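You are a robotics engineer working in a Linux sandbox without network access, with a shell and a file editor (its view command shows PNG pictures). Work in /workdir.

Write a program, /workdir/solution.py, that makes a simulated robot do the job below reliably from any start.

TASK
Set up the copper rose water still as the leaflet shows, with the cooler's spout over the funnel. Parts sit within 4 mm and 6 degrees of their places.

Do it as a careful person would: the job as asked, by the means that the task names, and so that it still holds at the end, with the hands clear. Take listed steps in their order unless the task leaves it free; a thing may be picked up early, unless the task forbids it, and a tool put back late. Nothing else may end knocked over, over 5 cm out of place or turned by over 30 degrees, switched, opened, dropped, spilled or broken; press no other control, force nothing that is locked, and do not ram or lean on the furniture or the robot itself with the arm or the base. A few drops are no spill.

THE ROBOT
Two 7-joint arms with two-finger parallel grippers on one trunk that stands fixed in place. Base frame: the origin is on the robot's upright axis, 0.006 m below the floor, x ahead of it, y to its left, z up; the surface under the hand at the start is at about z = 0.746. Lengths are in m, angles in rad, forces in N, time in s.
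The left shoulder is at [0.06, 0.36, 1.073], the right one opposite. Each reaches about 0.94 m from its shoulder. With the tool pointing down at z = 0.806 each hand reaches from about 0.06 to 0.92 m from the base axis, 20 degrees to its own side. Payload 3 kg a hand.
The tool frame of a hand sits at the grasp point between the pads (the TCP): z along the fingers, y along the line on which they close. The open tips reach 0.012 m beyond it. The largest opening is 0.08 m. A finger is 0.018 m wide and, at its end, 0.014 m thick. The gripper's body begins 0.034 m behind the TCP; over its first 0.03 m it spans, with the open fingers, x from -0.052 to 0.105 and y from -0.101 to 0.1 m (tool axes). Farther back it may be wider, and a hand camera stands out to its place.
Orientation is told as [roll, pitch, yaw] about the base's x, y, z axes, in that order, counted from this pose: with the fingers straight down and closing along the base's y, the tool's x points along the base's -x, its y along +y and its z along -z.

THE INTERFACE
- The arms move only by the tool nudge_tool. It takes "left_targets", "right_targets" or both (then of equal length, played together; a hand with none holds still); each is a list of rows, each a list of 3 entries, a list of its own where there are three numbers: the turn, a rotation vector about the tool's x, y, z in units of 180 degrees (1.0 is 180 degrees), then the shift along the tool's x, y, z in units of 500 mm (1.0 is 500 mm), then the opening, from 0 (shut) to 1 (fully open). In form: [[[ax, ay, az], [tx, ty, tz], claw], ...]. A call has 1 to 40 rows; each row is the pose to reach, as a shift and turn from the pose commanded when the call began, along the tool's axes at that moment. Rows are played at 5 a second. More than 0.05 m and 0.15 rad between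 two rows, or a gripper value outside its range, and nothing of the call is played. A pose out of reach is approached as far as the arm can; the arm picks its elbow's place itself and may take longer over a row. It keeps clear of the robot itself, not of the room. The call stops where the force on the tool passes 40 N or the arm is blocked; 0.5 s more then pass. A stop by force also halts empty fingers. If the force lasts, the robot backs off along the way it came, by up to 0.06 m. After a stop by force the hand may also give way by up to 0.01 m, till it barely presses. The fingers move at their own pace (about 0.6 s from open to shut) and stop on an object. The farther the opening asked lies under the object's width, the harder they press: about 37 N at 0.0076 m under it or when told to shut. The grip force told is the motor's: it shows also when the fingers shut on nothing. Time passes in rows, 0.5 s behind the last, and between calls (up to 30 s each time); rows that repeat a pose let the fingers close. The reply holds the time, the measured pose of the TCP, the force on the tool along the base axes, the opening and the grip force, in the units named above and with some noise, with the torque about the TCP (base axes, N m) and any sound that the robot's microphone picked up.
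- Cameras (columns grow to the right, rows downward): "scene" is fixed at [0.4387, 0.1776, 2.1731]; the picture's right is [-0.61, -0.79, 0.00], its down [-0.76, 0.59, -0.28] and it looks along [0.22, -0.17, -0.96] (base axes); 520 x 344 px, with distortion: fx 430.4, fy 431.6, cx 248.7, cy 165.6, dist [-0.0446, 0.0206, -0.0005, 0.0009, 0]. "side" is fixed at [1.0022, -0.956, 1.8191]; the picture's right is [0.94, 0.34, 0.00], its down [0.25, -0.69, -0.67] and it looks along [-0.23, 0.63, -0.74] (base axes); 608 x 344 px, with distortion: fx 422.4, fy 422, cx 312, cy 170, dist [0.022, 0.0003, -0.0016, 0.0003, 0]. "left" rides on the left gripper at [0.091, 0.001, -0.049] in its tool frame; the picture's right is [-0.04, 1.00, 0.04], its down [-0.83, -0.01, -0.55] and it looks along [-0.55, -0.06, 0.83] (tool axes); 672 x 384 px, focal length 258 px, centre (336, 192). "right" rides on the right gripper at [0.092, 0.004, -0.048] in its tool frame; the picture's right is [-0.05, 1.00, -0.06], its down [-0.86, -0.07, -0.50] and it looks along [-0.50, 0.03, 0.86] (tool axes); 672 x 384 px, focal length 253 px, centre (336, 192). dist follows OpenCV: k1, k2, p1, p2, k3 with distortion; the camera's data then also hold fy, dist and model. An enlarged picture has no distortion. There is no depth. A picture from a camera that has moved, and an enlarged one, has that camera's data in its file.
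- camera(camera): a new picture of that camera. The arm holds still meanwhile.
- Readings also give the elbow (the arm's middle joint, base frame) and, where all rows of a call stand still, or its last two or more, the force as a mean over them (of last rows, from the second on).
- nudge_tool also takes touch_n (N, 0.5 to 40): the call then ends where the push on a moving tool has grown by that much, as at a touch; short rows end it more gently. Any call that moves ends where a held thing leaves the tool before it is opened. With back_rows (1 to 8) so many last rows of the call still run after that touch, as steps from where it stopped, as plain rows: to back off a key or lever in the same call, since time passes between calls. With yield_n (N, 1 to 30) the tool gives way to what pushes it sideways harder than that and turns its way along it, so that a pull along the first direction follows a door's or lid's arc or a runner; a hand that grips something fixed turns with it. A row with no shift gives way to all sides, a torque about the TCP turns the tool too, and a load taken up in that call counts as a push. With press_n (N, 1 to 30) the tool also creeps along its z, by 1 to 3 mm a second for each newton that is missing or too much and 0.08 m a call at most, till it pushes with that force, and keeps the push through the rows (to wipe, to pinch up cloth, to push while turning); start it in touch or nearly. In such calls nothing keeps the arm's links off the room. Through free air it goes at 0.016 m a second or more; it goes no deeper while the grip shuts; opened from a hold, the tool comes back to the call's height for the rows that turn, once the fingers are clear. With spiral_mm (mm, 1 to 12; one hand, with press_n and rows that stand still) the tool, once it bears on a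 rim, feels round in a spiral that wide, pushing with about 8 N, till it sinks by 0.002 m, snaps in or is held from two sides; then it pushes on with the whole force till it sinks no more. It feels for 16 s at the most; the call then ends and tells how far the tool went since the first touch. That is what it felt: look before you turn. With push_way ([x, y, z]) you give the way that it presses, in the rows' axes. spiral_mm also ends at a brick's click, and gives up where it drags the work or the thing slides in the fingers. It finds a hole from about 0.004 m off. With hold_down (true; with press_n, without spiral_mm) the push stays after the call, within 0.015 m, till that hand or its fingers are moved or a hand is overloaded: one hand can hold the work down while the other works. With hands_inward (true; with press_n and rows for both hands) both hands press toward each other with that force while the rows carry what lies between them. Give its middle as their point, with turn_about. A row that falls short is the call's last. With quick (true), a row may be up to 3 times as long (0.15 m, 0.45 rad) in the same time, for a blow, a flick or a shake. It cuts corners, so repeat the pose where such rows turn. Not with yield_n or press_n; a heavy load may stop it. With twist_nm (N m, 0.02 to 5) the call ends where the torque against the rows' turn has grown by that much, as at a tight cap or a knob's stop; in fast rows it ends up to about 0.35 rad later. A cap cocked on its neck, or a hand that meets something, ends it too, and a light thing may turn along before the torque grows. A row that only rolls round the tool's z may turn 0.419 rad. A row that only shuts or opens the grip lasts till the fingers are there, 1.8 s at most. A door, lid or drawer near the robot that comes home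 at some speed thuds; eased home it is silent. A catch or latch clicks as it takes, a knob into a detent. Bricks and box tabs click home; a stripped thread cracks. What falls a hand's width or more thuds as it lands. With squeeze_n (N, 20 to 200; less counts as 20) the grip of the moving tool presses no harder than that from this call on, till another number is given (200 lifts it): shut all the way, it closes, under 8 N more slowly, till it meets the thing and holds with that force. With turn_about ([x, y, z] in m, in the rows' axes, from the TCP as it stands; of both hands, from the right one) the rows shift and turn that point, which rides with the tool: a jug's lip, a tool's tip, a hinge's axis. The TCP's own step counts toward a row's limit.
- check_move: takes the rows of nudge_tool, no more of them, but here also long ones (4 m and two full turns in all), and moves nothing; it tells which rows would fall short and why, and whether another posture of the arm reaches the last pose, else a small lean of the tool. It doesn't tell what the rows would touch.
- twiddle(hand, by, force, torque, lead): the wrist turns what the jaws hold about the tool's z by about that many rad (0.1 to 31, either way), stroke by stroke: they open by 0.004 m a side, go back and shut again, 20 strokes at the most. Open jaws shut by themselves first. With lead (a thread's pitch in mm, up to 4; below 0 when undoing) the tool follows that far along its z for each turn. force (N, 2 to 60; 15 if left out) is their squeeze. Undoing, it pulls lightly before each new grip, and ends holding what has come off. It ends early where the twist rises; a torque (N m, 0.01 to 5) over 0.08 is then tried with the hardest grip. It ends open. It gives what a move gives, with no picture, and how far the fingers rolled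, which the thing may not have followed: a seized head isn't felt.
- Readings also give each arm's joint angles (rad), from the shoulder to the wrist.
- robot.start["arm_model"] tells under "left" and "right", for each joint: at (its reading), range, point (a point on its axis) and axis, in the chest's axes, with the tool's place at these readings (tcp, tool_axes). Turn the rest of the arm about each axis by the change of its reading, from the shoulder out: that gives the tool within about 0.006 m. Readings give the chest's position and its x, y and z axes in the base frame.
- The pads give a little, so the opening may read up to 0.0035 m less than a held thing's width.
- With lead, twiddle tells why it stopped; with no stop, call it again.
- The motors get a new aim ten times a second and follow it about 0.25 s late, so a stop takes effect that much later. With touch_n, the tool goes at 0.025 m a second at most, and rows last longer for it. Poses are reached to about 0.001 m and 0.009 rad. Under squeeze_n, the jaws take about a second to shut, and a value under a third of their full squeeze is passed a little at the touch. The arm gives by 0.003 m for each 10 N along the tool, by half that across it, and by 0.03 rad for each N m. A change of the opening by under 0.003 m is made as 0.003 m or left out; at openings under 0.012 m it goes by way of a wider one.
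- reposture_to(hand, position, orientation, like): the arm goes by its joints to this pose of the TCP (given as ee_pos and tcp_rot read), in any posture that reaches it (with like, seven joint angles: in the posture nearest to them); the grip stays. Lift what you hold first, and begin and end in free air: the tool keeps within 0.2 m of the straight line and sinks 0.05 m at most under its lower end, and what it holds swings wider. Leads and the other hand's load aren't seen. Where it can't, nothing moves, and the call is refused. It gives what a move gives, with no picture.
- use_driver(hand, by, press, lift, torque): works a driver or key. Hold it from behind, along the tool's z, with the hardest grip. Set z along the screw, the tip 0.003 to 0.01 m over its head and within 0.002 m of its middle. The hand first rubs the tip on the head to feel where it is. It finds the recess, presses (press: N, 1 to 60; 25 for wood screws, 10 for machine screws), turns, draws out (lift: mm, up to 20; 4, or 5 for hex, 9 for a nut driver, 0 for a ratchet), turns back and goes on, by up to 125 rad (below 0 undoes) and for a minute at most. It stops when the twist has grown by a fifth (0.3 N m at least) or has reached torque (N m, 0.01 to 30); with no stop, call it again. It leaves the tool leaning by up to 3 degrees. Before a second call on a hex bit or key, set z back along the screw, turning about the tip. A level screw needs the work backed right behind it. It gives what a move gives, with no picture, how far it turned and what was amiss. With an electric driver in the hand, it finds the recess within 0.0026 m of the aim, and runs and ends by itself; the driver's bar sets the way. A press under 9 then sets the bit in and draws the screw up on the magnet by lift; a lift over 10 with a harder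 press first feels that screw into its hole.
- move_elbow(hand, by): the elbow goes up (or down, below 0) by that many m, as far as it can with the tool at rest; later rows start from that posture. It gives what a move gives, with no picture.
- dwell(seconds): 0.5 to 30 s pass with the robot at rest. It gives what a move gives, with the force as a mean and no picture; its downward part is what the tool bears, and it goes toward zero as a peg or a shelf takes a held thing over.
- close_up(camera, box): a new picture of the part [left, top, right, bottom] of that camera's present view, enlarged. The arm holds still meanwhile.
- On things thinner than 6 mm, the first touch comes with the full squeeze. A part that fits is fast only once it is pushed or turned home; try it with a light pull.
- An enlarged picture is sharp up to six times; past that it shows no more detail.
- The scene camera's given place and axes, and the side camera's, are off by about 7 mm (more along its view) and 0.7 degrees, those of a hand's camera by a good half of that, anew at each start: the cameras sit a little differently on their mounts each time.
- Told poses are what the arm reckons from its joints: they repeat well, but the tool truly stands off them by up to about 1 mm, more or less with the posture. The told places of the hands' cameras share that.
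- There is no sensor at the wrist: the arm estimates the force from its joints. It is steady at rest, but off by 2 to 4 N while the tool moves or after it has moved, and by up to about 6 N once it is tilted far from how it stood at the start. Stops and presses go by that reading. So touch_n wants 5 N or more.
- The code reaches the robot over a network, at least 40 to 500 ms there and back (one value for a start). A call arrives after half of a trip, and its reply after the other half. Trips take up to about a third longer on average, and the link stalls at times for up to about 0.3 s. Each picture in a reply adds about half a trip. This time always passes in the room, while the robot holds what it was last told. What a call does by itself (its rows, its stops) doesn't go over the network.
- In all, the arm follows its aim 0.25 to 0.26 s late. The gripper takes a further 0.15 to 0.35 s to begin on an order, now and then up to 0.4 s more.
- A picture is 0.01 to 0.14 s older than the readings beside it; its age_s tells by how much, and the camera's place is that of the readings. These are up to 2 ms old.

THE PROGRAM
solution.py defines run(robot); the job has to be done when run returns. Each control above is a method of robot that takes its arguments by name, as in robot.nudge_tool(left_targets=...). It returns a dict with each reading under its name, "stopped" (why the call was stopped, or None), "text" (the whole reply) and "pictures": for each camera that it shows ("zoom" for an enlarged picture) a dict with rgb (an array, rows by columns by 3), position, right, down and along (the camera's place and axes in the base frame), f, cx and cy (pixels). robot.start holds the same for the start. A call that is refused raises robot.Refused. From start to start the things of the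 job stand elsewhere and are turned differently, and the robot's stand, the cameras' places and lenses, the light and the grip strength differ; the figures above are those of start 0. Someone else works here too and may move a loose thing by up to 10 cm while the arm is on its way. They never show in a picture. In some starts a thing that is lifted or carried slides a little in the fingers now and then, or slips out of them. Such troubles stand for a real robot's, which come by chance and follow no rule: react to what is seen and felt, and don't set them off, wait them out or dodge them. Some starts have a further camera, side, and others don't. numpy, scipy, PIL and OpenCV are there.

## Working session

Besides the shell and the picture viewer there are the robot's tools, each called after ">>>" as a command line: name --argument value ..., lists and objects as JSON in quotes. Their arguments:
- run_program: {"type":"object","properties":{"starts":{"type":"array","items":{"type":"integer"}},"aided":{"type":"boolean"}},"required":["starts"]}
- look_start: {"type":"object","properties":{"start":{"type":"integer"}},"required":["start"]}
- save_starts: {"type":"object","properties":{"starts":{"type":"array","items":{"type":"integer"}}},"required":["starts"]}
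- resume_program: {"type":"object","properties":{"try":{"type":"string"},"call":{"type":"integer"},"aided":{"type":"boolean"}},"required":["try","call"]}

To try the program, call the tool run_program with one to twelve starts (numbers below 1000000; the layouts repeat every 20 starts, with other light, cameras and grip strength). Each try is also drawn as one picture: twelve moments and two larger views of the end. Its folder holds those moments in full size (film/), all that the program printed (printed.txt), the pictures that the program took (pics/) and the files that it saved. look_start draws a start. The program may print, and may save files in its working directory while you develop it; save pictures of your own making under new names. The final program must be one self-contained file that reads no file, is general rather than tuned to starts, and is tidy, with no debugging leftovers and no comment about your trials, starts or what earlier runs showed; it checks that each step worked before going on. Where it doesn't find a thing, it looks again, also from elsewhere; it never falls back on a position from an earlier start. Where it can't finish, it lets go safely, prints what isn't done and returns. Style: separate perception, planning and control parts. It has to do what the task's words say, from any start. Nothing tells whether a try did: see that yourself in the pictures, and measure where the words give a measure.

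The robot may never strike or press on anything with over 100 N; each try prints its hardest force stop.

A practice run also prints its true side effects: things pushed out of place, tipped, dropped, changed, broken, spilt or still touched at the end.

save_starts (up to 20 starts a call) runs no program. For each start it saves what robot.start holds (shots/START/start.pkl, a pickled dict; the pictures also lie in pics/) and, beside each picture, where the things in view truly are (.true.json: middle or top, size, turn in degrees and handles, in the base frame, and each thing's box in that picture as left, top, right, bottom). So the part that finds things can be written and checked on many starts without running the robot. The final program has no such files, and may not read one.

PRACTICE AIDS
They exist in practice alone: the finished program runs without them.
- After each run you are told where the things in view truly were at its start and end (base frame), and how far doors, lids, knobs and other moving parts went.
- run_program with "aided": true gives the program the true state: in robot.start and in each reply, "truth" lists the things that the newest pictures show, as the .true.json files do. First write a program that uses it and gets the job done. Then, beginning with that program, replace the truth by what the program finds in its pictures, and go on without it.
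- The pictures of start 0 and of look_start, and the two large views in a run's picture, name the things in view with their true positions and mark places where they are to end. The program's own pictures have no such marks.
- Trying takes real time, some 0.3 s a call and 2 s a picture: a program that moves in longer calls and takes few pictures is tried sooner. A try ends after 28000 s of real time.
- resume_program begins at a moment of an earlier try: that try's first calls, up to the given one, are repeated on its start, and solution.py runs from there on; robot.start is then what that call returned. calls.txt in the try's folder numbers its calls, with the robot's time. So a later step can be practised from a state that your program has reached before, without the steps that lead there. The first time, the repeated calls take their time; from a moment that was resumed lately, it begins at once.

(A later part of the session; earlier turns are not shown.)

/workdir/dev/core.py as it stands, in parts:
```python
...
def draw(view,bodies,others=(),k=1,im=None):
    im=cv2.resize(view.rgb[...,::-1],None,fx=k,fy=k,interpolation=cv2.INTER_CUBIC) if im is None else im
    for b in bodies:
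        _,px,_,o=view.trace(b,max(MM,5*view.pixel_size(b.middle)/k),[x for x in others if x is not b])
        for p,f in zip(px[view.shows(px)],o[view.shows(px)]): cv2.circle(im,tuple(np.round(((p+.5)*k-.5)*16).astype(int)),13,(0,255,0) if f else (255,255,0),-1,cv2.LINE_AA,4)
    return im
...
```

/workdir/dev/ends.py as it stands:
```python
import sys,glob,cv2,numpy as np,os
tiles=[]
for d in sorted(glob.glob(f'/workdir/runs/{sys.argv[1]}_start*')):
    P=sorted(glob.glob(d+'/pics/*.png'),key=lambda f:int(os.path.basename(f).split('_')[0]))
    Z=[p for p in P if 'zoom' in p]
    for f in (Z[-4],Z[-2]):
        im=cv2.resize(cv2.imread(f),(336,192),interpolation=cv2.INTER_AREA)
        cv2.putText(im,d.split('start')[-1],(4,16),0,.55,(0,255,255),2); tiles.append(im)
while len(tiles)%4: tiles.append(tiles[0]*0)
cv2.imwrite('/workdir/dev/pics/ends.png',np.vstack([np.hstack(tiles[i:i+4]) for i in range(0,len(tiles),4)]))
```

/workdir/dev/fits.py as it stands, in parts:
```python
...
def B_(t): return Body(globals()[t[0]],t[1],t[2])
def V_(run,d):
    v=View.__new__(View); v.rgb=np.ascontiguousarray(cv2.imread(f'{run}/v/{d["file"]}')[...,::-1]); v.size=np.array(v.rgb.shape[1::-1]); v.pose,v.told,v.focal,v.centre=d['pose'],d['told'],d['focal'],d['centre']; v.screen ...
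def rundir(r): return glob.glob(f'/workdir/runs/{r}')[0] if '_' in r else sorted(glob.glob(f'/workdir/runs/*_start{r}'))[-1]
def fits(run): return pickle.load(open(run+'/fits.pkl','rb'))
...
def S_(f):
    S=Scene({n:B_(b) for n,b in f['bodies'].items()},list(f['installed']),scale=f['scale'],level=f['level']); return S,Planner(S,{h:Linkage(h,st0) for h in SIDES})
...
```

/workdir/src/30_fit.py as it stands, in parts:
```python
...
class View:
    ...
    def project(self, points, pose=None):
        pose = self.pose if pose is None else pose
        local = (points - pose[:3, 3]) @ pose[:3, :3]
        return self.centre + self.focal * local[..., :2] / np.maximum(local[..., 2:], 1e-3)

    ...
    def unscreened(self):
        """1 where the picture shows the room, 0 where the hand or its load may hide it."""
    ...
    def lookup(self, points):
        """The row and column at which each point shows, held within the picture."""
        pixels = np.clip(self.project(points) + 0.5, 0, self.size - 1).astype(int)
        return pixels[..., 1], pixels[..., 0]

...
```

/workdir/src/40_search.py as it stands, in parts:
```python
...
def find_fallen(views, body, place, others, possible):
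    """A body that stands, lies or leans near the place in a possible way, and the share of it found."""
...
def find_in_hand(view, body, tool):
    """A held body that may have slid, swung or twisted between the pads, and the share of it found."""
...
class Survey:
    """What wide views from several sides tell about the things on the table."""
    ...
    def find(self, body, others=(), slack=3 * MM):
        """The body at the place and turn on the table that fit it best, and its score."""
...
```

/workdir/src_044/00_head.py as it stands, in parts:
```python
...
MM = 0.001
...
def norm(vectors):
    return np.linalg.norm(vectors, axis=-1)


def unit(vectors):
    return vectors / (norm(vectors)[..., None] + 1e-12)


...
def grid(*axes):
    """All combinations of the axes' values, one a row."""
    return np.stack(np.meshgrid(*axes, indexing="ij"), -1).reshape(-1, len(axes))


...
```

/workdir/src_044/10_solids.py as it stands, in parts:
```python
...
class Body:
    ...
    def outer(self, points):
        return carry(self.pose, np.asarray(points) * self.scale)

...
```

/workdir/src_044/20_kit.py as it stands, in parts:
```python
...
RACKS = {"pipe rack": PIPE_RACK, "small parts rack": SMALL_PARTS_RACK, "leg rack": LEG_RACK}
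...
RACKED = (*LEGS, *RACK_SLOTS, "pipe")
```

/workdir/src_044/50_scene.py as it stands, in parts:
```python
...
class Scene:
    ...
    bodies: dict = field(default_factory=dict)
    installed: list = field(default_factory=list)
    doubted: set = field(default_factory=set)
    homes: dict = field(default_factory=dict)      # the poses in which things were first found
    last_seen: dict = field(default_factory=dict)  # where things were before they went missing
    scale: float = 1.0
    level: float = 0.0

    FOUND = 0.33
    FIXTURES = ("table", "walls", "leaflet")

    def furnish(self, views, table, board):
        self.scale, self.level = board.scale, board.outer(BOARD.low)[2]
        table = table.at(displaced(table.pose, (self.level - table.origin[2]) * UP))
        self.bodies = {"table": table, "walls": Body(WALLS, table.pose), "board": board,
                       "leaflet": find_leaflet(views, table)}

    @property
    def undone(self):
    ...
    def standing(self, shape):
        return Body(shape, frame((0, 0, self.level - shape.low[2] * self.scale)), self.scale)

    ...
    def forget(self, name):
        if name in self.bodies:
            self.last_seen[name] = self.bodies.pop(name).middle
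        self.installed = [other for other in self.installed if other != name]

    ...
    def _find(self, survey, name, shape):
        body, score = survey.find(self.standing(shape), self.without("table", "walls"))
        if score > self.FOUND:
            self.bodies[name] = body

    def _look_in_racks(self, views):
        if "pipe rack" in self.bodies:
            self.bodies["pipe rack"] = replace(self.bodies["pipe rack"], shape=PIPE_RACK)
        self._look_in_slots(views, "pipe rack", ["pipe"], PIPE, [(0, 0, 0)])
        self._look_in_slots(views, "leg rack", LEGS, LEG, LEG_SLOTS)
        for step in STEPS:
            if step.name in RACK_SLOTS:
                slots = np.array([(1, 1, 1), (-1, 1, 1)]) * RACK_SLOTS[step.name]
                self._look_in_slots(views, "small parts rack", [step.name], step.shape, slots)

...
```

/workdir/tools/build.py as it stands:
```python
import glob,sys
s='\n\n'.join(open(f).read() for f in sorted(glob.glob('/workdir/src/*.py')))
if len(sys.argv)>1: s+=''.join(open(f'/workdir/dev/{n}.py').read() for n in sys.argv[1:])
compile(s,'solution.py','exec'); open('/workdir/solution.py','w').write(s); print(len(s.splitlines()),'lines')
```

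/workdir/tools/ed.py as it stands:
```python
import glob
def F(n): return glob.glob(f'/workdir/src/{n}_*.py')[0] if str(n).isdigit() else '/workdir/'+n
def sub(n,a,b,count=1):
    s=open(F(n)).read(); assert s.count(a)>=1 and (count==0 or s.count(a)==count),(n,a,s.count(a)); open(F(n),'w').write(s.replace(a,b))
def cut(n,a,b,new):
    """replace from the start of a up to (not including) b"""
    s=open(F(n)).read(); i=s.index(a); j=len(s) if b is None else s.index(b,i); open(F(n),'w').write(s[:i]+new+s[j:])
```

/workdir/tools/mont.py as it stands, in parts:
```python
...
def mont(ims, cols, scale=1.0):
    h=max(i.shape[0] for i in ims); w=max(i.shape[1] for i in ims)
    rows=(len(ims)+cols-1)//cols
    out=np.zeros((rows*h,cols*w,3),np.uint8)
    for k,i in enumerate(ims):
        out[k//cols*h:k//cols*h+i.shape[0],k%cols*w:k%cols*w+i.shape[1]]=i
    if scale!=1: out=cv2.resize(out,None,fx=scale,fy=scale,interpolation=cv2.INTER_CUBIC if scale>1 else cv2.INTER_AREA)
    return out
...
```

```bash
cd /workdir/dev && cat reg1.out reg2.out | cut -c1-300
```

```text
038_start69; table 2 leaf 0 stock 24/24 worst table 0.0; BURNER 16.8 q0.84>0.86; LEG 0.0 q0.91>0.91; LEG 0.0 q0.85>0.85; LEG 0.0 q0.92>0.92; LEG 0.0 q0.89>0.89; COLUMN 0.0 q0.75>0.75; load; []
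038_start70; table 3 leaf 0 stock 24/24 worst phial 0.0; RING 0.0 q0.80>0.80; PLATE 0.0 q0.79>0.79; PLATE 0.0 q0.72>0.72; load; []
038_start71; table 7 leaf 0 stock 24/24 worst cooler 0.0; BOILER 0.0 q0.77>0.77; load; []
038_start72; table 2 leaf 4 stock 24/24 worst table 0.0; PLATE 0.0 q0.88>0.88; FUNNEL 0.1 q0.78>0.77; load; [(1.0, 0.7, 134, 'coil')]
038_start73; table 5 leaf 4 stock 24/24 worst pillar 1.0; load; []
038_start76; table 1 leaf 0 stock 24/24 worst table 0.0; COOLER 0.0 q0.79>0.79; load; []
038_start94; table 2 leaf 0 stock 24/24 worst table 0.0; BOILER 0.0 q0.86>0.86; load; []
038_start99; table 1 leaf 0 stock 20/20 worst burner 0.0; LEG 0.0 q0.73>0.73; LEG 0.0 q0.74>0.74; LEG 0.0 q0.72>0.72; PETALS 0.0 q0.71>0.71; load; []
044_start212; table 6 leaf 4 stock 24/24 worst table 0.0; load; []
044_start213; table 7 leaf 2 stock 24/24 worst pipe rack 0.0; load; []
044_start214; table 1 leaf 0 stock 24/24 worst second leg 0.0; COOLER 0.0 q0.72>0.72; load; []
044_start215; table 6 leaf 0 stock 24/24 worst table 0.0; COIL 0.0 q0.74>0.74; load; []
044_start217; table 1 leaf 0 stock 24/24 worst table 0.0; load; []
044_start218; table 0 leaf 0 stock 24/24 worst table 0.0; load; []
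044_start219; table 9 leaf 0 stock 24/24 worst second leg 0.0; load; [(5.8, 1.0, 127, 'coil')]
044_start230; table 2 leaf 0 stock 24/24 worst table 0.0; load; []
```

```bash
cd /workdir/dev && grep -h 'find .*RACK ' ../runs/0{27,29,34,36,37,38,44}_start*/log.txt | awk '{print $3,$4}' | sort -k2 -n | head -12 | tr '\n' ';'; echo; grep 'find .*RACK' ../runs/038_start99/log.txt; grep -E 'load #12[678]|RESULT coil' ../runs/044_start219/log.txt; cat > x.py <<'E'
from fits import *
run=rundir('038_start69'); F,_=fits(run); f=F[9]; a=B_(f['a']); S,_=S_([g for g in F[:9] if g['kind']=='stock'][-1]); S.forget('burner')
b,q=find_fallen([V_(run,d) for d in f['views']],S.standing(a.shape),a.middle,[B_(x) for x in f['others']],partial(S.could_rest,'burner')); print('burner',norm(b.middle-B_(f['b']).middle)*1e3,q)
run=rundir('044_start219'); F,_=fits(run); f=F[127]; v=V_(run,f['views'][0]); import core
old=core.fit_body
def fb(*a,**k):
    r=old(*a,**k); print((r[0].origin-B_(f['a']).origin)*1e3,round(r[1],3)); return r
core.fit_body=fb
h,q=find_in_hand(v,B_(f['a']),f['tool']); ims=[draw(v,[B_(f['b'])]),draw(v,[h])]
run=rundir('038_start99'); F,_=fits(run); f=F[0]; ims+=[V_(run,f['views'][i]).rgb[...,::-1].copy() for i in (0,5)]
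cv2.imwrite('/workdir/pics/m.png',mont(ims,2,1))
E
python x.py
```

```text
LEG_RACK 0.32;LEG_RACK 0.33;LEG_RACK 0.36;LEG_RACK 0.37;LEG_RACK 0.40;LEG_RACK 0.40;LEG_RACK 0.42;LEG_RACK 0.42;SMALL_PARTS_RACK 0.43;SMALL_PARTS_RACK 0.44;LEG_RACK 0.45;LEG_RACK 0.45;
 101    find RACKED_PIPE 0.72 [ 881.4 -353.4  783.5]
 128    find SMALL_PARTS_RACK 0.52 [ 611.2 -360.8  745.4]
 153    find LEG_RACK 0.33 [603.6 249.  746.1]
 252    find LEG_RACK 0.32 [603.6 249.  746.1]
 775    find LEG_RACK 0.45 [603.4 248.8 746.1]
1867   load #126 q 0.76 rot [-0.2  0.1 -0. ] foot [-0.5 -0.1 -0.1] tilt [0.2 0.2] 
1884   load #127 q 0.47 rot [-7.4  9.6 -0. ] foot [-12.2  -9.4  -1.2] tilt [9.6 7.6] NOTE coil slid
1893   load #128 q 0.70 rot [-1.5  1.9 -0. ] foot [-0.2 -0.6 -5.9] tilt [2.1 1.6] NOTE coil slid
1935   RESULT coil off [-1.8  0.8 -0.1] tilt 0.2 yaw 0.0 q 0.82
burner 7.027150473277824e-13 0.8396507204235374
[ 1.08  0.8  -0.79] 0.331
[-17.85 -13.38   4.24] 0.436
[-14.79 -10.77   3.82] 0.469
```

View /workdir/pics/m.png

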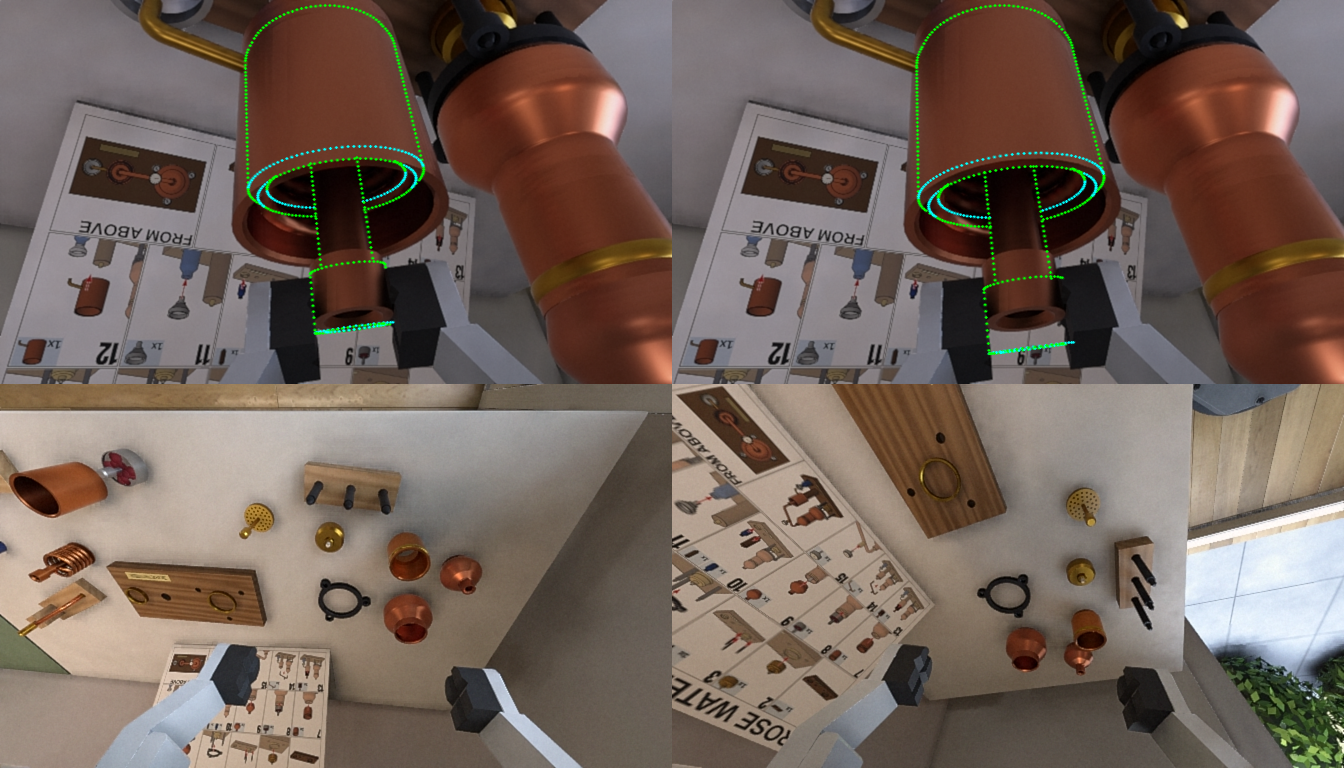

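```bash
cd /workdir/dev && cat > x.py <<'E'
from fits import *
for r in sys.argv[1:]:
    run=rundir(r); F,_=fits(run); f=next(f for f in F if f['kind']=='stock'); ref={n:B_(b) for n,b in next(g for g in F[1:] if g['kind']=='plan')['bodies'].items()}
    last={n:B_(b) for n,b in [g for g in F if g['kind']=='plan'][-1]['bodies'].items()}; ref.setdefault('leg rack',last['leg rack'])
    S,_=S_(f); sv=Survey([V_(run,d) for d in f['views']],S.bodies['table']); o=[]
    for n in ('small parts rack','leg rack'):
        vol=lambda s:np.prod(s.high-s.low)
        big=[b for m,b in ref.items() if m not in('table','walls',n) and (vol(b.shape)>vol(RACKS[n]) and m not in RACKED or m=='pipe')]
        t=sv.find(S.standing(RACKS[n]),big)[1]; b,q=sv.find(S.standing(RACKS[n]),big+[ref[n]])
        o.append(f'{t:.2f}/{q:.2f} ({min(ref,key=lambda m:norm(ref[m].middle-b.middle))})')
    print(r,*o,flush=True)
E
export OMP_NUM_THREADS=1 OPENBLAS_NUM_THREADS=1
(python x.py 038_start{69,70,71,72,73,76,94,99} > reg1.out 2>&1 & python x.py 044_start{212,213,214,215,217,218,219,230} > reg2.out 2>&1; wait); cat reg1.out reg2.out | cut -c1-100
```

```text
038_start69 0.44/0.22 (leg rack) 0.67/0.09 (burner)
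038_start70 0.43/0.24 (leg rack) 0.62/0.05 (boiler)
038_start71 0.60/0.23 (leg rack) 0.55/0.09 (coil)
038_start72 0.60/0.20 (leg rack) 0.59/0.13 (coil)
038_start73 0.62/0.19 (leg rack) 0.66/0.14 (burner)
038_start76 0.60/0.17 (leg rack) 0.55/0.16 (burner)
038_start94 0.57/0.21 (leg rack) 0.53/0.10 (burner)
038_start99 0.52/0.22 (dome) 0.33/0.23 (board)
044_start212 0.59/0.18 (leg rack) 0.57/0.07 (boiler)
044_start213 0.54/0.17 (leg rack) 0.61/0.11 (burner)
044_start214 0.57/0.20 (leg rack) 0.52/0.12 (pipe rack)
044_start215 0.59/0.16 (leg rack) 0.45/0.11 (burner)
044_start217 0.58/0.14 (dome) 0.47/0.11 (boiler)
044_start218 0.57/0.19 (leg rack) 0.47/0.21 (board)
044_start219 0.52/0.22 (dome) 0.37/0.24 (board)
044_start230 0.56/0.23 (leg rack) 0.69/0.05 (boiler)
```

```bash
cd /workdir && PYTHONPATH=tools python - <<'E'
from ed import *
sub('50','''    FOUND = 0.33
''','''    FOUND = 0.33
    RACK_FOUND = 0.28  # their pale wood stands out less from the table
''')
sub('50','''        if score > self.FOUND:
            self.bodies[name] = body
''','''        if score > (self.RACK_FOUND if name in RACKS else self.FOUND):
            self.bodies[name] = body
''')
sub('50','# their pale wood','# pale wood')
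E
python tools/build.py && python tools/lint.py; cd dev; cat > leaf.py <<'E'
from fits import *
ims=[]
for r in sys.argv[1:]:
    run=rundir(r); F,_=fits(run); st=[f for f in F if f['kind']=='stock']; L=B_(st[0]['bodies']['leaflet'])
    P=L.outer(grid(np.linspace(290,0,250),np.linspace(195,-195,336),[0])*MM); out=np.zeros((len(P),3),np.uint8); best=np.zeros(len(P))
    for d in st[0]['views']:
        v=V_(run,d); px=v.project(P).astype(np.float32); c=cv2.remap(v.rgb,px.reshape(250,336,2),None,cv2.INTER_CUBIC).reshape(-1,3)
        w=v.unscreened[v.lookup(P)]; w=w*(w.mean()+.01)*abs(unit(v.eye-L.middle)@L.pose[:3,2])/norm(v.eye-L.middle)
        out[w>best]=c[w>best]; best=np.maximum(best,w)
    im=out.reshape(250,336,3)[...,::-1].copy(); cv2.putText(im,r[-3:],(290,16),0,.5,(0,0,255),2); ims.append(cv2.resize(im,None,fx=1.33,fy=1.33,interpolation=cv2.INTER_CUBIC))
cv2.imwrite('/workdir/pics/m.png',np.vstack([np.hstack(ims[i:i+3]) for i in (0,3)]))
E
python leaf.py 044_start{212,213,215,217,219,230}
```

```text
2340 lines
long lines [] total 2340
```

View /workdir/pics/m.png

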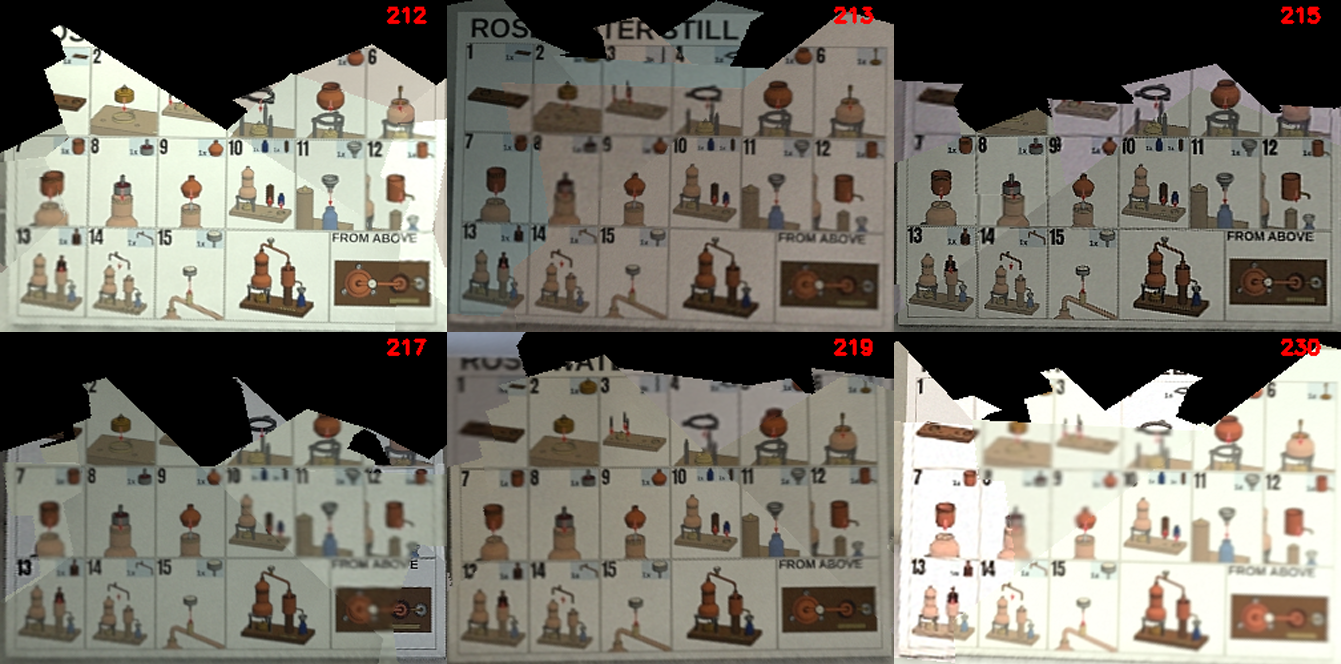

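>>> run_program --starts '[91,96,87,82,83,88,95,77,98,21]' --aided false

```text
start 91: the program ran to its end; ended at 1851 s after 810 calls; force stops 0; side effects: none; picture: runs/045_start91/film.png
truly, at the start (base frame, m): spirit burner middle [0.682, 0.372, 0.75], turned -99.0 degrees; tripod leg middle [0.615, 0.188, 0.779], turned 167.0 degrees; tripod leg middle [0.625, 0.147, 0.779], turned -34.0 degrees; tripod leg middle [0.636, 0.105, 0.779], turned 130.0 degrees; tripod ring middle [0.887, 0.114, 0.736], turned -74.0 degrees; copper boiler middle [0.663, 0.013, 0.765], turned -90.0 degrees; sieve plate middle [0.74, 0.102, 0.765], turned -95.0 degrees; copper column middle [0.924, 0.26, 0.761], turned -123.0 degrees; petal sieve middle [0.638, -0.235, 0.757], turned -94.0 degrees; copper dome middle [0.731, 0.193, 0.762], turned -97.0 degrees; wooden pillar middle [0.6, -0.495, 0.797], turned 156.0 degrees; blue phial middle [0.74, -0.55, 0.761], turned -97.0 degrees; small funnel middle [0.588, -0.43, 0.759], turned -13.0 degrees; copper cooler middle [0.711, -0.329, 0.767], turned -131.0 degrees; cooling coil middle [0.758, -0.442, 0.771], turned -129.0 degrees; swan neck pipe middle [0.846, -0.487, 0.782], turned 82.0 degrees
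truly, at the end (base frame, m): spirit burner middle [0.848, -0.053, 0.771], turned -21.0 degrees; tripod leg middle [0.89, -0.077, 0.779], turned -146.0 degrees; tripod leg middle [0.805, -0.079, 0.78], turned -16.0 degrees; tripod leg middle [0.846, -0.004, 0.779], turned 35.0 degrees; tripod ring middle [0.847, -0.046, 0.817], turned 1.0 degrees; copper boiler middle [0.848, -0.053, 0.845], turned 111.0 degrees; sieve plate middle [0.849, -0.053, 0.848], turned -63.0 degrees; copper column middle [0.848, -0.053, 0.897], turned -148.0 degrees; petal sieve middle [0.849, -0.054, 0.914], turned 120.0 degrees; copper dome middle [0.848, -0.054, 0.945], turned 8.0 degrees; wooden pillar middle [0.79, -0.156, 0.795], turned -143.0 degrees; blue phial middle [0.761, -0.209, 0.781], turned -113.0 degrees; small funnel middle [0.762, -0.209, 0.815], turned 67.0 degrees; copper cooler middle [0.782, -0.171, 0.877], turned -119.0 degrees; cooling coil middle [0.791, -0.156, 0.897], turned -119.0 degrees; swan neck pipe middle [0.819, -0.106, 0.971], turned -119.0 degrees
Setback: the left hand was stopped on its way.
Setback: the ring is not where it was.
Setback: the left hand was stopped on its way.
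The still is set up.

start 96: the program ran to its end; ended at 1971 s after 841 calls; force stops 0; side effects: none; picture: runs/045_start96/film.png
truly, at the start (base frame, m): spirit burner middle [0.689, -0.093, 0.764], turned -100.0 degrees; tripod leg middle [0.596, 0.281, 0.793], turned 25.0 degrees; tripod leg middle [0.604, 0.24, 0.793], turned 63.0 degrees; tripod leg middle [0.613, 0.198, 0.793], turned -146.0 degrees; tripod ring middle [0.846, 0.285, 0.75], turned -98.0 degrees; copper boiler middle [0.906, 0.43, 0.779], turned -58.0 degrees; sieve plate middle [0.611, 0.109, 0.779], turned -66.0 degrees; copper column middle [0.697, 0.376, 0.774], turned -69.0 degrees; petal sieve middle [0.839, -0.421, 0.77], turned -116.0 degrees; copper dome middle [0.622, 0.385, 0.775], turned -124.0 degrees; wooden pillar middle [0.652, -0.152, 0.81], turned -150.0 degrees; blue phial middle [0.696, 0.225, 0.774], turned -94.0 degrees; small funnel middle [0.696, -0.2, 0.772], turned -174.0 degrees; copper cooler middle [0.8, -0.212, 0.78], turned -74.0 degrees; cooling coil middle [0.81, -0.305, 0.785], turned -66.0 degrees; swan neck pipe middle [0.925, -0.311, 0.796], turned -103.0 degrees
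truly, at the end (base frame, m): spirit burner middle [0.839, 0.1, 0.785], turned 17.0 degrees; tripod leg middle [0.809, 0.139, 0.793], turned 104.0 degrees; tripod leg middle [0.819, 0.055, 0.793], turned -101.0 degrees; tripod ring middle [0.836, 0.093, 0.83], turned 157.0 degrees; copper boiler middle [0.838, 0.1, 0.858], turned -52.0 degrees; copper column middle [0.838, 0.1, 0.909], turned 101.0 degrees; petal sieve middle [0.838, 0.101, 0.926], turned -160.0 degrees; copper dome middle [0.838, 0.099, 0.957], turned 42.0 degrees; wooden pillar middle [0.852, -0.017, 0.808], turned 160.0 degrees; blue phial middle [0.86, -0.075, 0.795], turned -128.0 degrees; small funnel middle [0.86, -0.075, 0.829], turned -80.0 degrees; copper cooler middle [0.854, -0.034, 0.89], turned -84.0 degrees; cooling coil middle [0.852, -0.017, 0.91], turned -129.0 degrees; swan neck pipe middle [0.846, 0.041, 0.983], turned -83.0 degrees; thermometer middle [0.844, 0.06, 1.027], turned 159.0 degrees
Setback: the ring is not where it was.
Setback: the column slipped out of the fingers.
Setback: the pipe slipped out of the fingers.
The still is set up.

start 87: the program ran to its end; ended at 1553 s after 613 calls; force stops 0; side effects: none; picture: runs/045_start87/film.png
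truly, at the start (base frame, m): spirit burner middle [0.722, -0.421, 0.761], turned -58.0 degrees; tripod leg middle [0.588, 0.33, 0.791], turned -178.0 degrees; tripod leg middle [0.616, 0.295, 0.791], turned 5.0 degrees; tripod leg middle [0.643, 0.26, 0.791], turned 125.0 degrees; tripod ring middle [0.86, 0.301, 0.746], turned -86.0 degrees; copper boiler middle [0.868, 0.48, 0.777], turned -100.0 degrees; sieve plate middle [0.612, 0.152, 0.777], turned -74.0 degrees; copper column middle [0.741, 0.328, 0.772], turned -130.0 degrees; petal sieve middle [0.826, -0.27, 0.768], turned -111.0 degrees; copper dome middle [0.574, 0.442, 0.773], turned -80.0 degrees; wooden pillar middle [0.7, -0.218, 0.809], turned 141.0 degrees; blue phial middle [0.757, 0.431, 0.772], turned -75.0 degrees; small funnel middle [0.678, -0.283, 0.77], turned 112.0 degrees; copper cooler middle [0.829, -0.16, 0.778], turned -65.0 degrees; cooling coil middle [0.646, 0.012, 0.783], turned -103.0 degrees; swan neck pipe middle [0.951, -0.214, 0.794], turned -81.0 degrees
truly, at the end (base frame, m): spirit burner middle [0.818, 0.142, 0.783], turned -160.0 degrees; tripod leg middle [0.798, 0.095, 0.791], turned 10.0 degrees; tripod leg middle [0.786, 0.183, 0.791], turned 12.0 degrees; tripod leg middle [0.868, 0.148, 0.791], turned -37.0 degrees; tripod ring middle [0.826, 0.143, 0.831], turned -83.0 degrees; copper boiler middle [0.819, 0.142, 0.859], turned -103.0 degrees; sieve plate middle [0.818, 0.142, 0.863], turned 162.0 degrees; copper column middle [0.819, 0.142, 0.914], turned -173.0 degrees; petal sieve middle [0.819, 0.142, 0.931], turned -164.0 degrees; copper dome middle [0.82, 0.142, 0.964], turned 127.0 degrees; wooden pillar middle [0.833, 0.019, 0.807], turned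 -3.0 degrees; blue phial middle [0.84, -0.042, 0.793], turned 133.0 degrees; small funnel middle [0.841, -0.042, 0.829], turned 69.0 degrees; copper cooler middle [0.835, 0.001, 0.894], turned -83.0 degrees; cooling coil middle [0.833, 0.019, 0.914], turned 124.0 degrees; swan neck pipe middle [0.827, 0.08, 0.992], turned -84.0 degrees
The still is set up.

start 82: the program ran to its end; ended at 1386 s after 621 calls; force stops 0; side effects: none; picture: runs/045_start82/film.png
truly, at the start (base frame, m): spirit burner middle [0.729, 0.13, 0.764], turned -95.0 degrees; tripod leg middle [0.612, 0.187, 0.794], turned 4.0 degrees; tripod leg middle [0.607, 0.144, 0.794], turned -45.0 degrees; tripod leg middle [0.602, 0.101, 0.794], turned 49.0 degrees; tripod ring middle [0.866, 0.139, 0.749], turned -107.0 degrees; copper boiler middle [0.859, 0.288, 0.779], turned -77.0 degrees; sieve plate middle [0.662, 0.302, 0.779], turned -81.0 degrees; copper column middle [0.755, 0.311, 0.774], turned -90.0 degrees; petal sieve middle [0.61, -0.109, 0.77], turned -130.0 degrees; copper dome middle [0.685, -0.459, 0.775], turned -90.0 degrees; wooden pillar middle [0.638, -0.226, 0.811], turned -88.0 degrees; blue phial middle [0.736, -0.515, 0.774], turned -95.0 degrees; small funnel middle [0.606, -0.285, 0.772], turned -33.0 degrees; copper cooler middle [0.74, -0.364, 0.781], turned -78.0 degrees; cooling coil middle [0.661, 0.023, 0.785], turned -85.0 degrees; swan neck pipe middle [0.817, -0.42, 0.797], turned -86.0 degrees
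truly, at the end (base frame, m): spirit burner middle [0.827, -0.046, 0.785], turned -102.0 degrees; tripod leg middle [0.876, -0.052, 0.794], turned -96.0 degrees; tripod leg middle [0.796, -0.087, 0.794], turned -25.0 degrees; tripod leg middle [0.806, 0.0, 0.794], turned -72.0 degrees; tripod ring middle [0.835, -0.047, 0.832], turned -97.0 degrees; copper boiler middle [0.827, -0.046, 0.86], turned -164.0 degrees; sieve plate middle [0.826, -0.046, 0.864], turned 82.0 degrees; copper column middle [0.826, -0.046, 0.913], turned 23.0 degrees; petal sieve middle [0.828, -0.046, 0.931], turned 24.0 degrees; copper dome middle [0.826, -0.046, 0.963], turned 83.0 degrees; wooden pillar middle [0.813, -0.166, 0.809], turned -46.0 degrees; blue phial middle [0.806, -0.226, 0.796], turned -92.0 degrees; small funnel middle [0.805, -0.225, 0.83], turned -121.0 degrees; copper cooler middle [0.811, -0.184, 0.894], turned -96.0 degrees; cooling coil middle [0.812, -0.166, 0.914], turned -62.0 degrees; swan neck pipe middle [0.819, -0.107, 0.99], turned -97.0 degrees
The still is set up.

start 83: the program ran to its end; ended at 1235 s after 587 calls; force stops 0; side effects: none; picture: runs/045_start83/film.png
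truly, at the start (base frame, m): spirit burner middle [0.723, 0.107, 0.753], turned -82.0 degrees; tripod leg middle [0.611, 0.189, 0.782], turned 72.0 degrees; tripod leg middle [0.623, 0.149, 0.782], turned -57.0 degrees; tripod leg middle [0.635, 0.109, 0.782], turned 65.0 degrees; tripod ring middle [0.896, 0.161, 0.739], turned -96.0 degrees; copper boiler middle [0.927, 0.264, 0.768], turned -131.0 degrees; sieve plate middle [0.648, 0.051, 0.768], turned -65.0 degrees; copper column middle [0.64, -0.203, 0.763], turned -130.0 degrees; petal sieve middle [0.736, 0.206, 0.759], turned -91.0 degrees; copper dome middle [0.615, 0.334, 0.764], turned -96.0 degrees; wooden pillar middle [0.839, -0.288, 0.798], turned -16.0 degrees; blue phial middle [0.781, -0.535, 0.763], turned -124.0 degrees; small funnel middle [0.82, -0.35, 0.761], turned -179.0 degrees; copper cooler middle [0.712, -0.337, 0.769], turned -97.0 degrees; cooling coil middle [0.696, -0.45, 0.774], turned -126.0 degrees; swan neck pipe middle [0.601, -0.379, 0.785], turned -92.0 degrees
truly, at the end (base frame, m): spirit burner middle [0.824, 0.007, 0.773], turned 35.0 degrees; tripod leg middle [0.811, 0.053, 0.782], turned 132.0 degrees; tripod leg middle [0.791, -0.028, 0.782], turned -29.0 degrees; tripod leg middle [0.871, -0.005, 0.782], turned -47.0 degrees; tripod ring middle [0.832, 0.005, 0.819], turned -105.0 degrees; copper boiler middle [0.825, 0.006, 0.846], turned -105.0 degrees; sieve plate middle [0.825, 0.006, 0.849], turned 101.0 degrees; copper column middle [0.826, 0.006, 0.897], turned 76.0 degrees; petal sieve middle [0.825, 0.006, 0.913], turned 35.0 degrees; copper dome middle [0.826, 0.006, 0.944], turned 60.0 degrees; wooden pillar middle [0.796, -0.105, 0.796], turned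 17.0 degrees; blue phial middle [0.782, -0.162, 0.784], turned -137.0 degrees; small funnel middle [0.782, -0.161, 0.817], turned -166.0 degrees; copper cooler middle [0.792, -0.121, 0.878], turned -104.0 degrees; cooling coil middle [0.796, -0.106, 0.897], turned -160.0 degrees; swan neck pipe middle [0.811, -0.05, 0.97], turned -105.0 degrees
The still is set up.

start 88: the program ran to its end; ended at 1537 s after 662 calls; force stops 0; side effects: none; picture: runs/045_start88/film.png
truly, at the start (base frame, m): spirit burner middle [0.732, 0.128, 0.763], turned -85.0 degrees; tripod leg middle [0.642, 0.175, 0.791], turned -16.0 degrees; tripod leg middle [0.642, 0.133, 0.791], turned -48.0 degrees; tripod leg middle [0.642, 0.091, 0.791], turned 96.0 degrees; tripod ring middle [0.846, 0.153, 0.749], turned -59.0 degrees; copper boiler middle [0.874, 0.308, 0.777], turned -100.0 degrees; sieve plate middle [0.591, -0.018, 0.777], turned -85.0 degrees; copper column middle [0.778, 0.325, 0.773], turned -85.0 degrees; petal sieve middle [0.742, -0.42, 0.769], turned -92.0 degrees; copper dome middle [0.604, -0.126, 0.774], turned -89.0 degrees; wooden pillar middle [0.588, -0.322, 0.808], turned 25.0 degrees; blue phial middle [0.692, -0.545, 0.773], turned -57.0 degrees; small funnel middle [0.602, -0.385, 0.771], turned 11.0 degrees; copper cooler middle [0.632, -0.224, 0.779], turned -86.0 degrees; cooling coil middle [0.654, 0.254, 0.783], turned -84.0 degrees; swan neck pipe middle [0.82, -0.429, 0.794], turned -92.0 degrees
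truly, at the end (base frame, m): spirit burner middle [0.757, -0.05, 0.783], turned -170.0 degrees; tripod leg middle [0.723, -0.015, 0.791], turned -111.0 degrees; tripod leg middle [0.744, -0.096, 0.791], turned 5.0 degrees; tripod leg middle [0.803, -0.038, 0.791], turned 10.0 degrees; tripod ring middle [0.764, -0.048, 0.828], turned -75.0 degrees; copper boiler middle [0.757, -0.05, 0.855], turned -95.0 degrees; sieve plate middle [0.758, -0.051, 0.859], turned -148.0 degrees; copper column middle [0.757, -0.051, 0.906], turned 69.0 degrees; petal sieve middle [0.758, -0.051, 0.923], turned -67.0 degrees; copper dome middle [0.757, -0.051, 0.953], turned -124.0 degrees; wooden pillar middle [0.785, -0.161, 0.806], turned 97.0 degrees; blue phial middle [0.801, -0.218, 0.793], turned -83.0 degrees; small funnel middle [0.801, -0.218, 0.826], turned 1.0 degrees; copper cooler middle [0.79, -0.178, 0.887], turned -76.0 degrees; cooling coil middle [0.787, -0.162, 0.906], turned -19.0 degrees; swan neck pipe middle [0.772, -0.107, 0.979], turned -75.0 degrees
Setback: the burner is not where it was.
The still is set up.

start 95: the program ran to its end; ended at 2176 s after 808 calls; force stops 0; side effects: none; picture: runs/045_start95/film.png
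truly, at the start (base frame, m): spirit burner middle [0.721, 0.231, 0.758], turned -62.0 degrees; tripod leg middle [0.61, 0.212, 0.787], turned 105.0 degrees; tripod leg middle [0.62, 0.171, 0.787], turned 117.0 degrees; tripod leg middle [0.63, 0.13, 0.787], turned -124.0 degrees; tripod ring middle [0.924, 0.166, 0.744], turned -68.0 degrees; copper boiler middle [0.853, 0.316, 0.773], turned -105.0 degrees; sieve plate middle [0.72, -0.384, 0.773], turned -92.0 degrees; copper column middle [0.767, 0.322, 0.768], turned -65.0 degrees; petal sieve middle [0.678, -0.096, 0.764], turned -114.0 degrees; copper dome middle [0.632, 0.358, 0.769], turned -97.0 degrees; wooden pillar middle [0.656, -0.2, 0.803], turned -97.0 degrees; blue phial middle [0.64, 0.078, 0.768], turned -109.0 degrees; small funnel middle [0.668, -0.264, 0.766], turned 71.0 degrees; copper cooler middle [0.787, -0.267, 0.774], turned -94.0 degrees; cooling coil middle [0.822, -0.473, 0.779], turned -104.0 degrees; swan neck pipe middle [0.899, -0.319, 0.789], turned -69.0 degrees
truly, at the end (base frame, m): spirit burner middle [0.766, 0.048, 0.778], turned -124.0 degrees; tripod leg middle [0.717, 0.058, 0.787], turned 19.0 degrees; tripod leg middle [0.78, 0.002, 0.787], turned -179.0 degrees; tripod leg middle [0.797, 0.084, 0.787], turned 150.0 degrees; tripod ring middle [0.767, 0.04, 0.824], turned -162.0 degrees; copper boiler middle [0.765, 0.047, 0.851], turned -107.0 degrees; sieve plate middle [0.766, 0.047, 0.855], turned 66.0 degrees; copper column middle [0.766, 0.048, 0.902], turned -67.0 degrees; petal sieve middle [0.767, 0.048, 0.919], turned -58.0 degrees; copper dome middle [0.766, 0.048, 0.95], turned 63.0 degrees; wooden pillar middle [0.851, -0.031, 0.801], turned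 -109.0 degrees; blue phial middle [0.895, -0.069, 0.788], turned -54.0 degrees; small funnel middle [0.895, -0.069, 0.822], turned 140.0 degrees; copper cooler middle [0.864, -0.042, 0.883], turned -42.0 degrees; cooling coil middle [0.851, -0.031, 0.903], turned -159.0 degrees; swan neck pipe middle [0.809, 0.008, 0.976], turned -43.0 degrees
Setback: the dome slipped out of the fingers.
Setback: the dome slipped out of the fingers.
Setback: the right hand was stopped on its way.
The still is set up.

start 77: the program ran to its end; ended at 1520 s after 649 calls; force stops 0; side effects: none; picture: runs/045_start77/film.png
truly, at the start (base frame, m): spirit burner middle [0.718, 0.211, 0.762], turned -72.0 degrees; tripod leg middle [0.62, 0.295, 0.792], turned -90.0 degrees; tripod leg middle [0.604, 0.255, 0.792], turned -121.0 degrees; tripod leg middle [0.588, 0.215, 0.792], turned -53.0 degrees; tripod ring middle [0.839, 0.266, 0.748], turned -109.0 degrees; copper boiler middle [0.903, 0.41, 0.777], turned -67.0 degrees; sieve plate middle [0.64, 0.131, 0.777], turned -83.0 degrees; copper column middle [0.697, 0.404, 0.773], turned -113.0 degrees; petal sieve middle [0.681, 0.021, 0.769], turned -100.0 degrees; copper dome middle [0.589, 0.431, 0.774], turned -96.0 degrees; wooden pillar middle [0.658, -0.24, 0.809], turned 24.0 degrees; blue phial middle [0.747, -0.293, 0.773], turned -91.0 degrees; small funnel middle [0.645, -0.305, 0.771], turned 97.0 degrees; copper cooler middle [0.653, -0.1, 0.779], turned -98.0 degrees; cooling coil middle [0.776, -0.243, 0.784], turned -61.0 degrees; swan neck pipe middle [0.894, -0.279, 0.795], turned -69.0 degrees
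truly, at the end (base frame, m): spirit burner middle [0.828, 0.12, 0.783], turned 101.0 degrees; tripod leg middle [0.805, 0.164, 0.792], turned -59.0 degrees; tripod leg middle [0.802, 0.078, 0.792], turned 98.0 degrees; tripod leg middle [0.878, 0.118, 0.792], turned -142.0 degrees; tripod ring middle [0.837, 0.119, 0.83], turned -92.0 degrees; copper boiler middle [0.829, 0.12, 0.857], turned -49.0 degrees; sieve plate middle [0.828, 0.12, 0.861], turned 136.0 degrees; copper column middle [0.828, 0.12, 0.91], turned 55.0 degrees; petal sieve middle [0.828, 0.12, 0.927], turned 48.0 degrees; copper dome middle [0.828, 0.12, 0.958], turned 73.0 degrees; wooden pillar middle [0.825, 0.001, 0.807], turned -127.0 degrees; blue phial middle [0.824, -0.058, 0.794], turned -162.0 degrees; small funnel middle [0.824, -0.058, 0.828], turned 35.0 degrees; copper cooler middle [0.824, -0.016, 0.89], turned -92.0 degrees; cooling coil middle [0.824, 0.001, 0.91], turned -174.0 degrees; swan neck pipe middle [0.826, 0.06, 0.985], turned -92.0 degrees
Setback: the burner is not where it was.
The still is set up.

start 98: the program ran to its end; ended at 1532 s after 634 calls; force stops 0; side effects: none; picture: runs/045_start98/film.png
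truly, at the start (base frame, m): spirit burner middle [0.617, 0.378, 0.769], turned -131.0 degrees; tripod leg middle [0.626, 0.28, 0.798], turned -176.0 degrees; tripod leg middle [0.633, 0.238, 0.798], turned 19.0 degrees; tripod leg middle [0.641, 0.196, 0.798], turned 118.0 degrees; tripod ring middle [0.887, 0.214, 0.754], turned -99.0 degrees; copper boiler middle [0.743, 0.315, 0.784], turned -135.0 degrees; sieve plate middle [0.68, 0.063, 0.784], turned -77.0 degrees; copper column middle [0.857, 0.385, 0.779], turned -69.0 degrees; petal sieve middle [0.65, -0.106, 0.775], turned -74.0 degrees; copper dome middle [0.727, 0.154, 0.78], turned -89.0 degrees; wooden pillar middle [0.64, -0.318, 0.815], turned -17.0 degrees; blue phial middle [0.678, -0.488, 0.779], turned -72.0 degrees; small funnel middle [0.638, -0.251, 0.777], turned -18.0 degrees; copper cooler middle [0.724, -0.316, 0.785], turned -82.0 degrees; cooling coil middle [0.769, -0.384, 0.79], turned -84.0 degrees; swan neck pipe middle [0.848, -0.407, 0.801], turned 78.0 degrees
truly, at the end (base frame, m): spirit burner middle [0.812, 0.021, 0.789], turned 91.0 degrees; tripod leg middle [0.781, -0.018, 0.798], turned 16.0 degrees; tripod leg middle [0.794, 0.067, 0.798], turned -91.0 degrees; tripod leg middle [0.86, 0.013, 0.798], turned -9.0 degrees; tripod ring middle [0.82, 0.019, 0.836], turned -99.0 degrees; copper boiler middle [0.813, 0.02, 0.864], turned 25.0 degrees; copper column middle [0.813, 0.02, 0.916], turned -88.0 degrees; petal sieve middle [0.814, 0.02, 0.933], turned 46.0 degrees; copper dome middle [0.813, 0.02, 0.964], turned 91.0 degrees; wooden pillar middle [0.793, -0.096, 0.813], turned 48.0 degrees; blue phial middle [0.784, -0.156, 0.8], turned -82.0 degrees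; small funnel middle [0.785, -0.156, 0.834], turned 101.0 degrees; copper cooler middle [0.79, -0.113, 0.896], turned -100.0 degrees; cooling coil middle [0.793, -0.096, 0.916], turned -63.0 degrees; swan neck pipe middle [0.803, -0.039, 0.991], turned -100.0 degrees; thermometer middle [0.806, -0.019, 1.036], turned 27.0 degrees
The still is set up.

start 21: the program ran to its end; ended at 2289 s after 817 calls; force stops 0; side effects: none; picture: runs/045_start21/film.png
truly, at the start (base frame, m): spirit burner middle [0.721, -0.474, 0.764], turned -131.0 degrees; tripod leg middle [0.622, -0.368, 0.795], turned -29.0 degrees; tripod leg middle [0.612, -0.412, 0.795], turned 137.0 degrees; tripod leg middle [0.601, -0.455, 0.795], turned 157.0 degrees; tripod ring middle [0.865, 0.096, 0.749], turned -99.0 degrees; copper boiler middle [0.896, 0.288, 0.78], turned -75.0 degrees; sieve plate middle [0.655, -0.036, 0.78], turned -88.0 degrees; copper column middle [0.643, 0.28, 0.775], turned -103.0 degrees; petal sieve middle [0.589, -0.191, 0.771], turned -96.0 degrees; copper dome middle [0.725, 0.118, 0.776], turned -97.0 degrees; wooden pillar middle [0.879, -0.419, 0.813], turned -118.0 degrees; blue phial middle [0.738, 0.227, 0.775], turned -125.0 degrees; small funnel middle [0.855, -0.485, 0.773], turned 42.0 degrees; copper cooler middle [0.694, -0.382, 0.781], turned -99.0 degrees; cooling coil middle [0.752, -0.558, 0.786], turned -89.0 degrees; swan neck pipe middle [0.626, 0.115, 0.798], turned -85.0 degrees
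truly, at the end (base frame, m): spirit burner middle [0.827, -0.063, 0.786], turned 2.0 degrees; tripod leg middle [0.788, -0.098, 0.795], turned -13.0 degrees; tripod leg middle [0.815, -0.012, 0.795], turned 62.0 degrees; tripod leg middle [0.875, -0.078, 0.795], turned 72.0 degrees; tripod ring middle [0.834, -0.065, 0.835], turned -107.0 degrees; copper boiler middle [0.827, -0.063, 0.863], turned -132.0 degrees; sieve plate middle [0.829, -0.063, 0.867], turned 19.0 degrees; copper column middle [0.827, -0.063, 0.918], turned 50.0 degrees; petal sieve middle [0.827, -0.063, 0.936], turned 96.0 degrees; copper dome middle [0.827, -0.063, 0.969], turned -105.0 degrees; wooden pillar middle [0.79, -0.181, 0.811], turned -96.0 degrees; blue phial middle [0.772, -0.242, 0.797], turned -122.0 degrees; small funnel middle [0.772, -0.243, 0.833], turned -145.0 degrees; copper cooler middle [0.785, -0.199, 0.898], turned -108.0 degrees; cooling coil middle [0.79, -0.181, 0.919], turned -66.0 degrees; swan neck pipe middle [0.808, -0.123, 0.997], turned -107.0 degrees
Setback: the right hand was stopped on its way.
Setback: the left hand was stopped on its way.
Setback: the left hand was stopped on its way.
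The still is set up.
```

```bash
cd /workdir && cp solution.py solution_045.py && cp -r src src_045 && python dev/ends.py 045 && cat > dev/setb.py <<'E'
import sys,glob,cv2,numpy as np,os
T=[]
for s in sys.argv[2:]:
    d=f'/workdir/runs/{sys.argv[1]}_start{s}'
    P=sorted(glob.glob(d+'/pics/*.png'),key=lambda f:int(os.path.basename(f).split('_')[0]))
    z=[i for i,p in enumerate(P) if 'zoom' in p]; gaps=[k for k in range(len(z)-1) if z[k+1]-z[k]>11][:-1]
    for k in gaps:
        for j,tag in((k,'before'),(k+2,'search')):
            im=cv2.resize(cv2.imread(P[z[j]]),(280,160),interpolation=cv2.INTER_AREA); cv2.putText(im,f'{s} {tag} {os.path.basename(P[z[j]])[:3]}',(4,14),0,.45,(0,0,255),2); T.append(im)
while len(T)%4: T.append(T[0]*0)
cv2.imwrite('/workdir/pics/m.png',np.vstack([np.hstack(T[i:i+4]) for i in range(0,len(T),4)]))
E
python dev/setb.py 045 91 95 21 96
```

```text
(no output)
```

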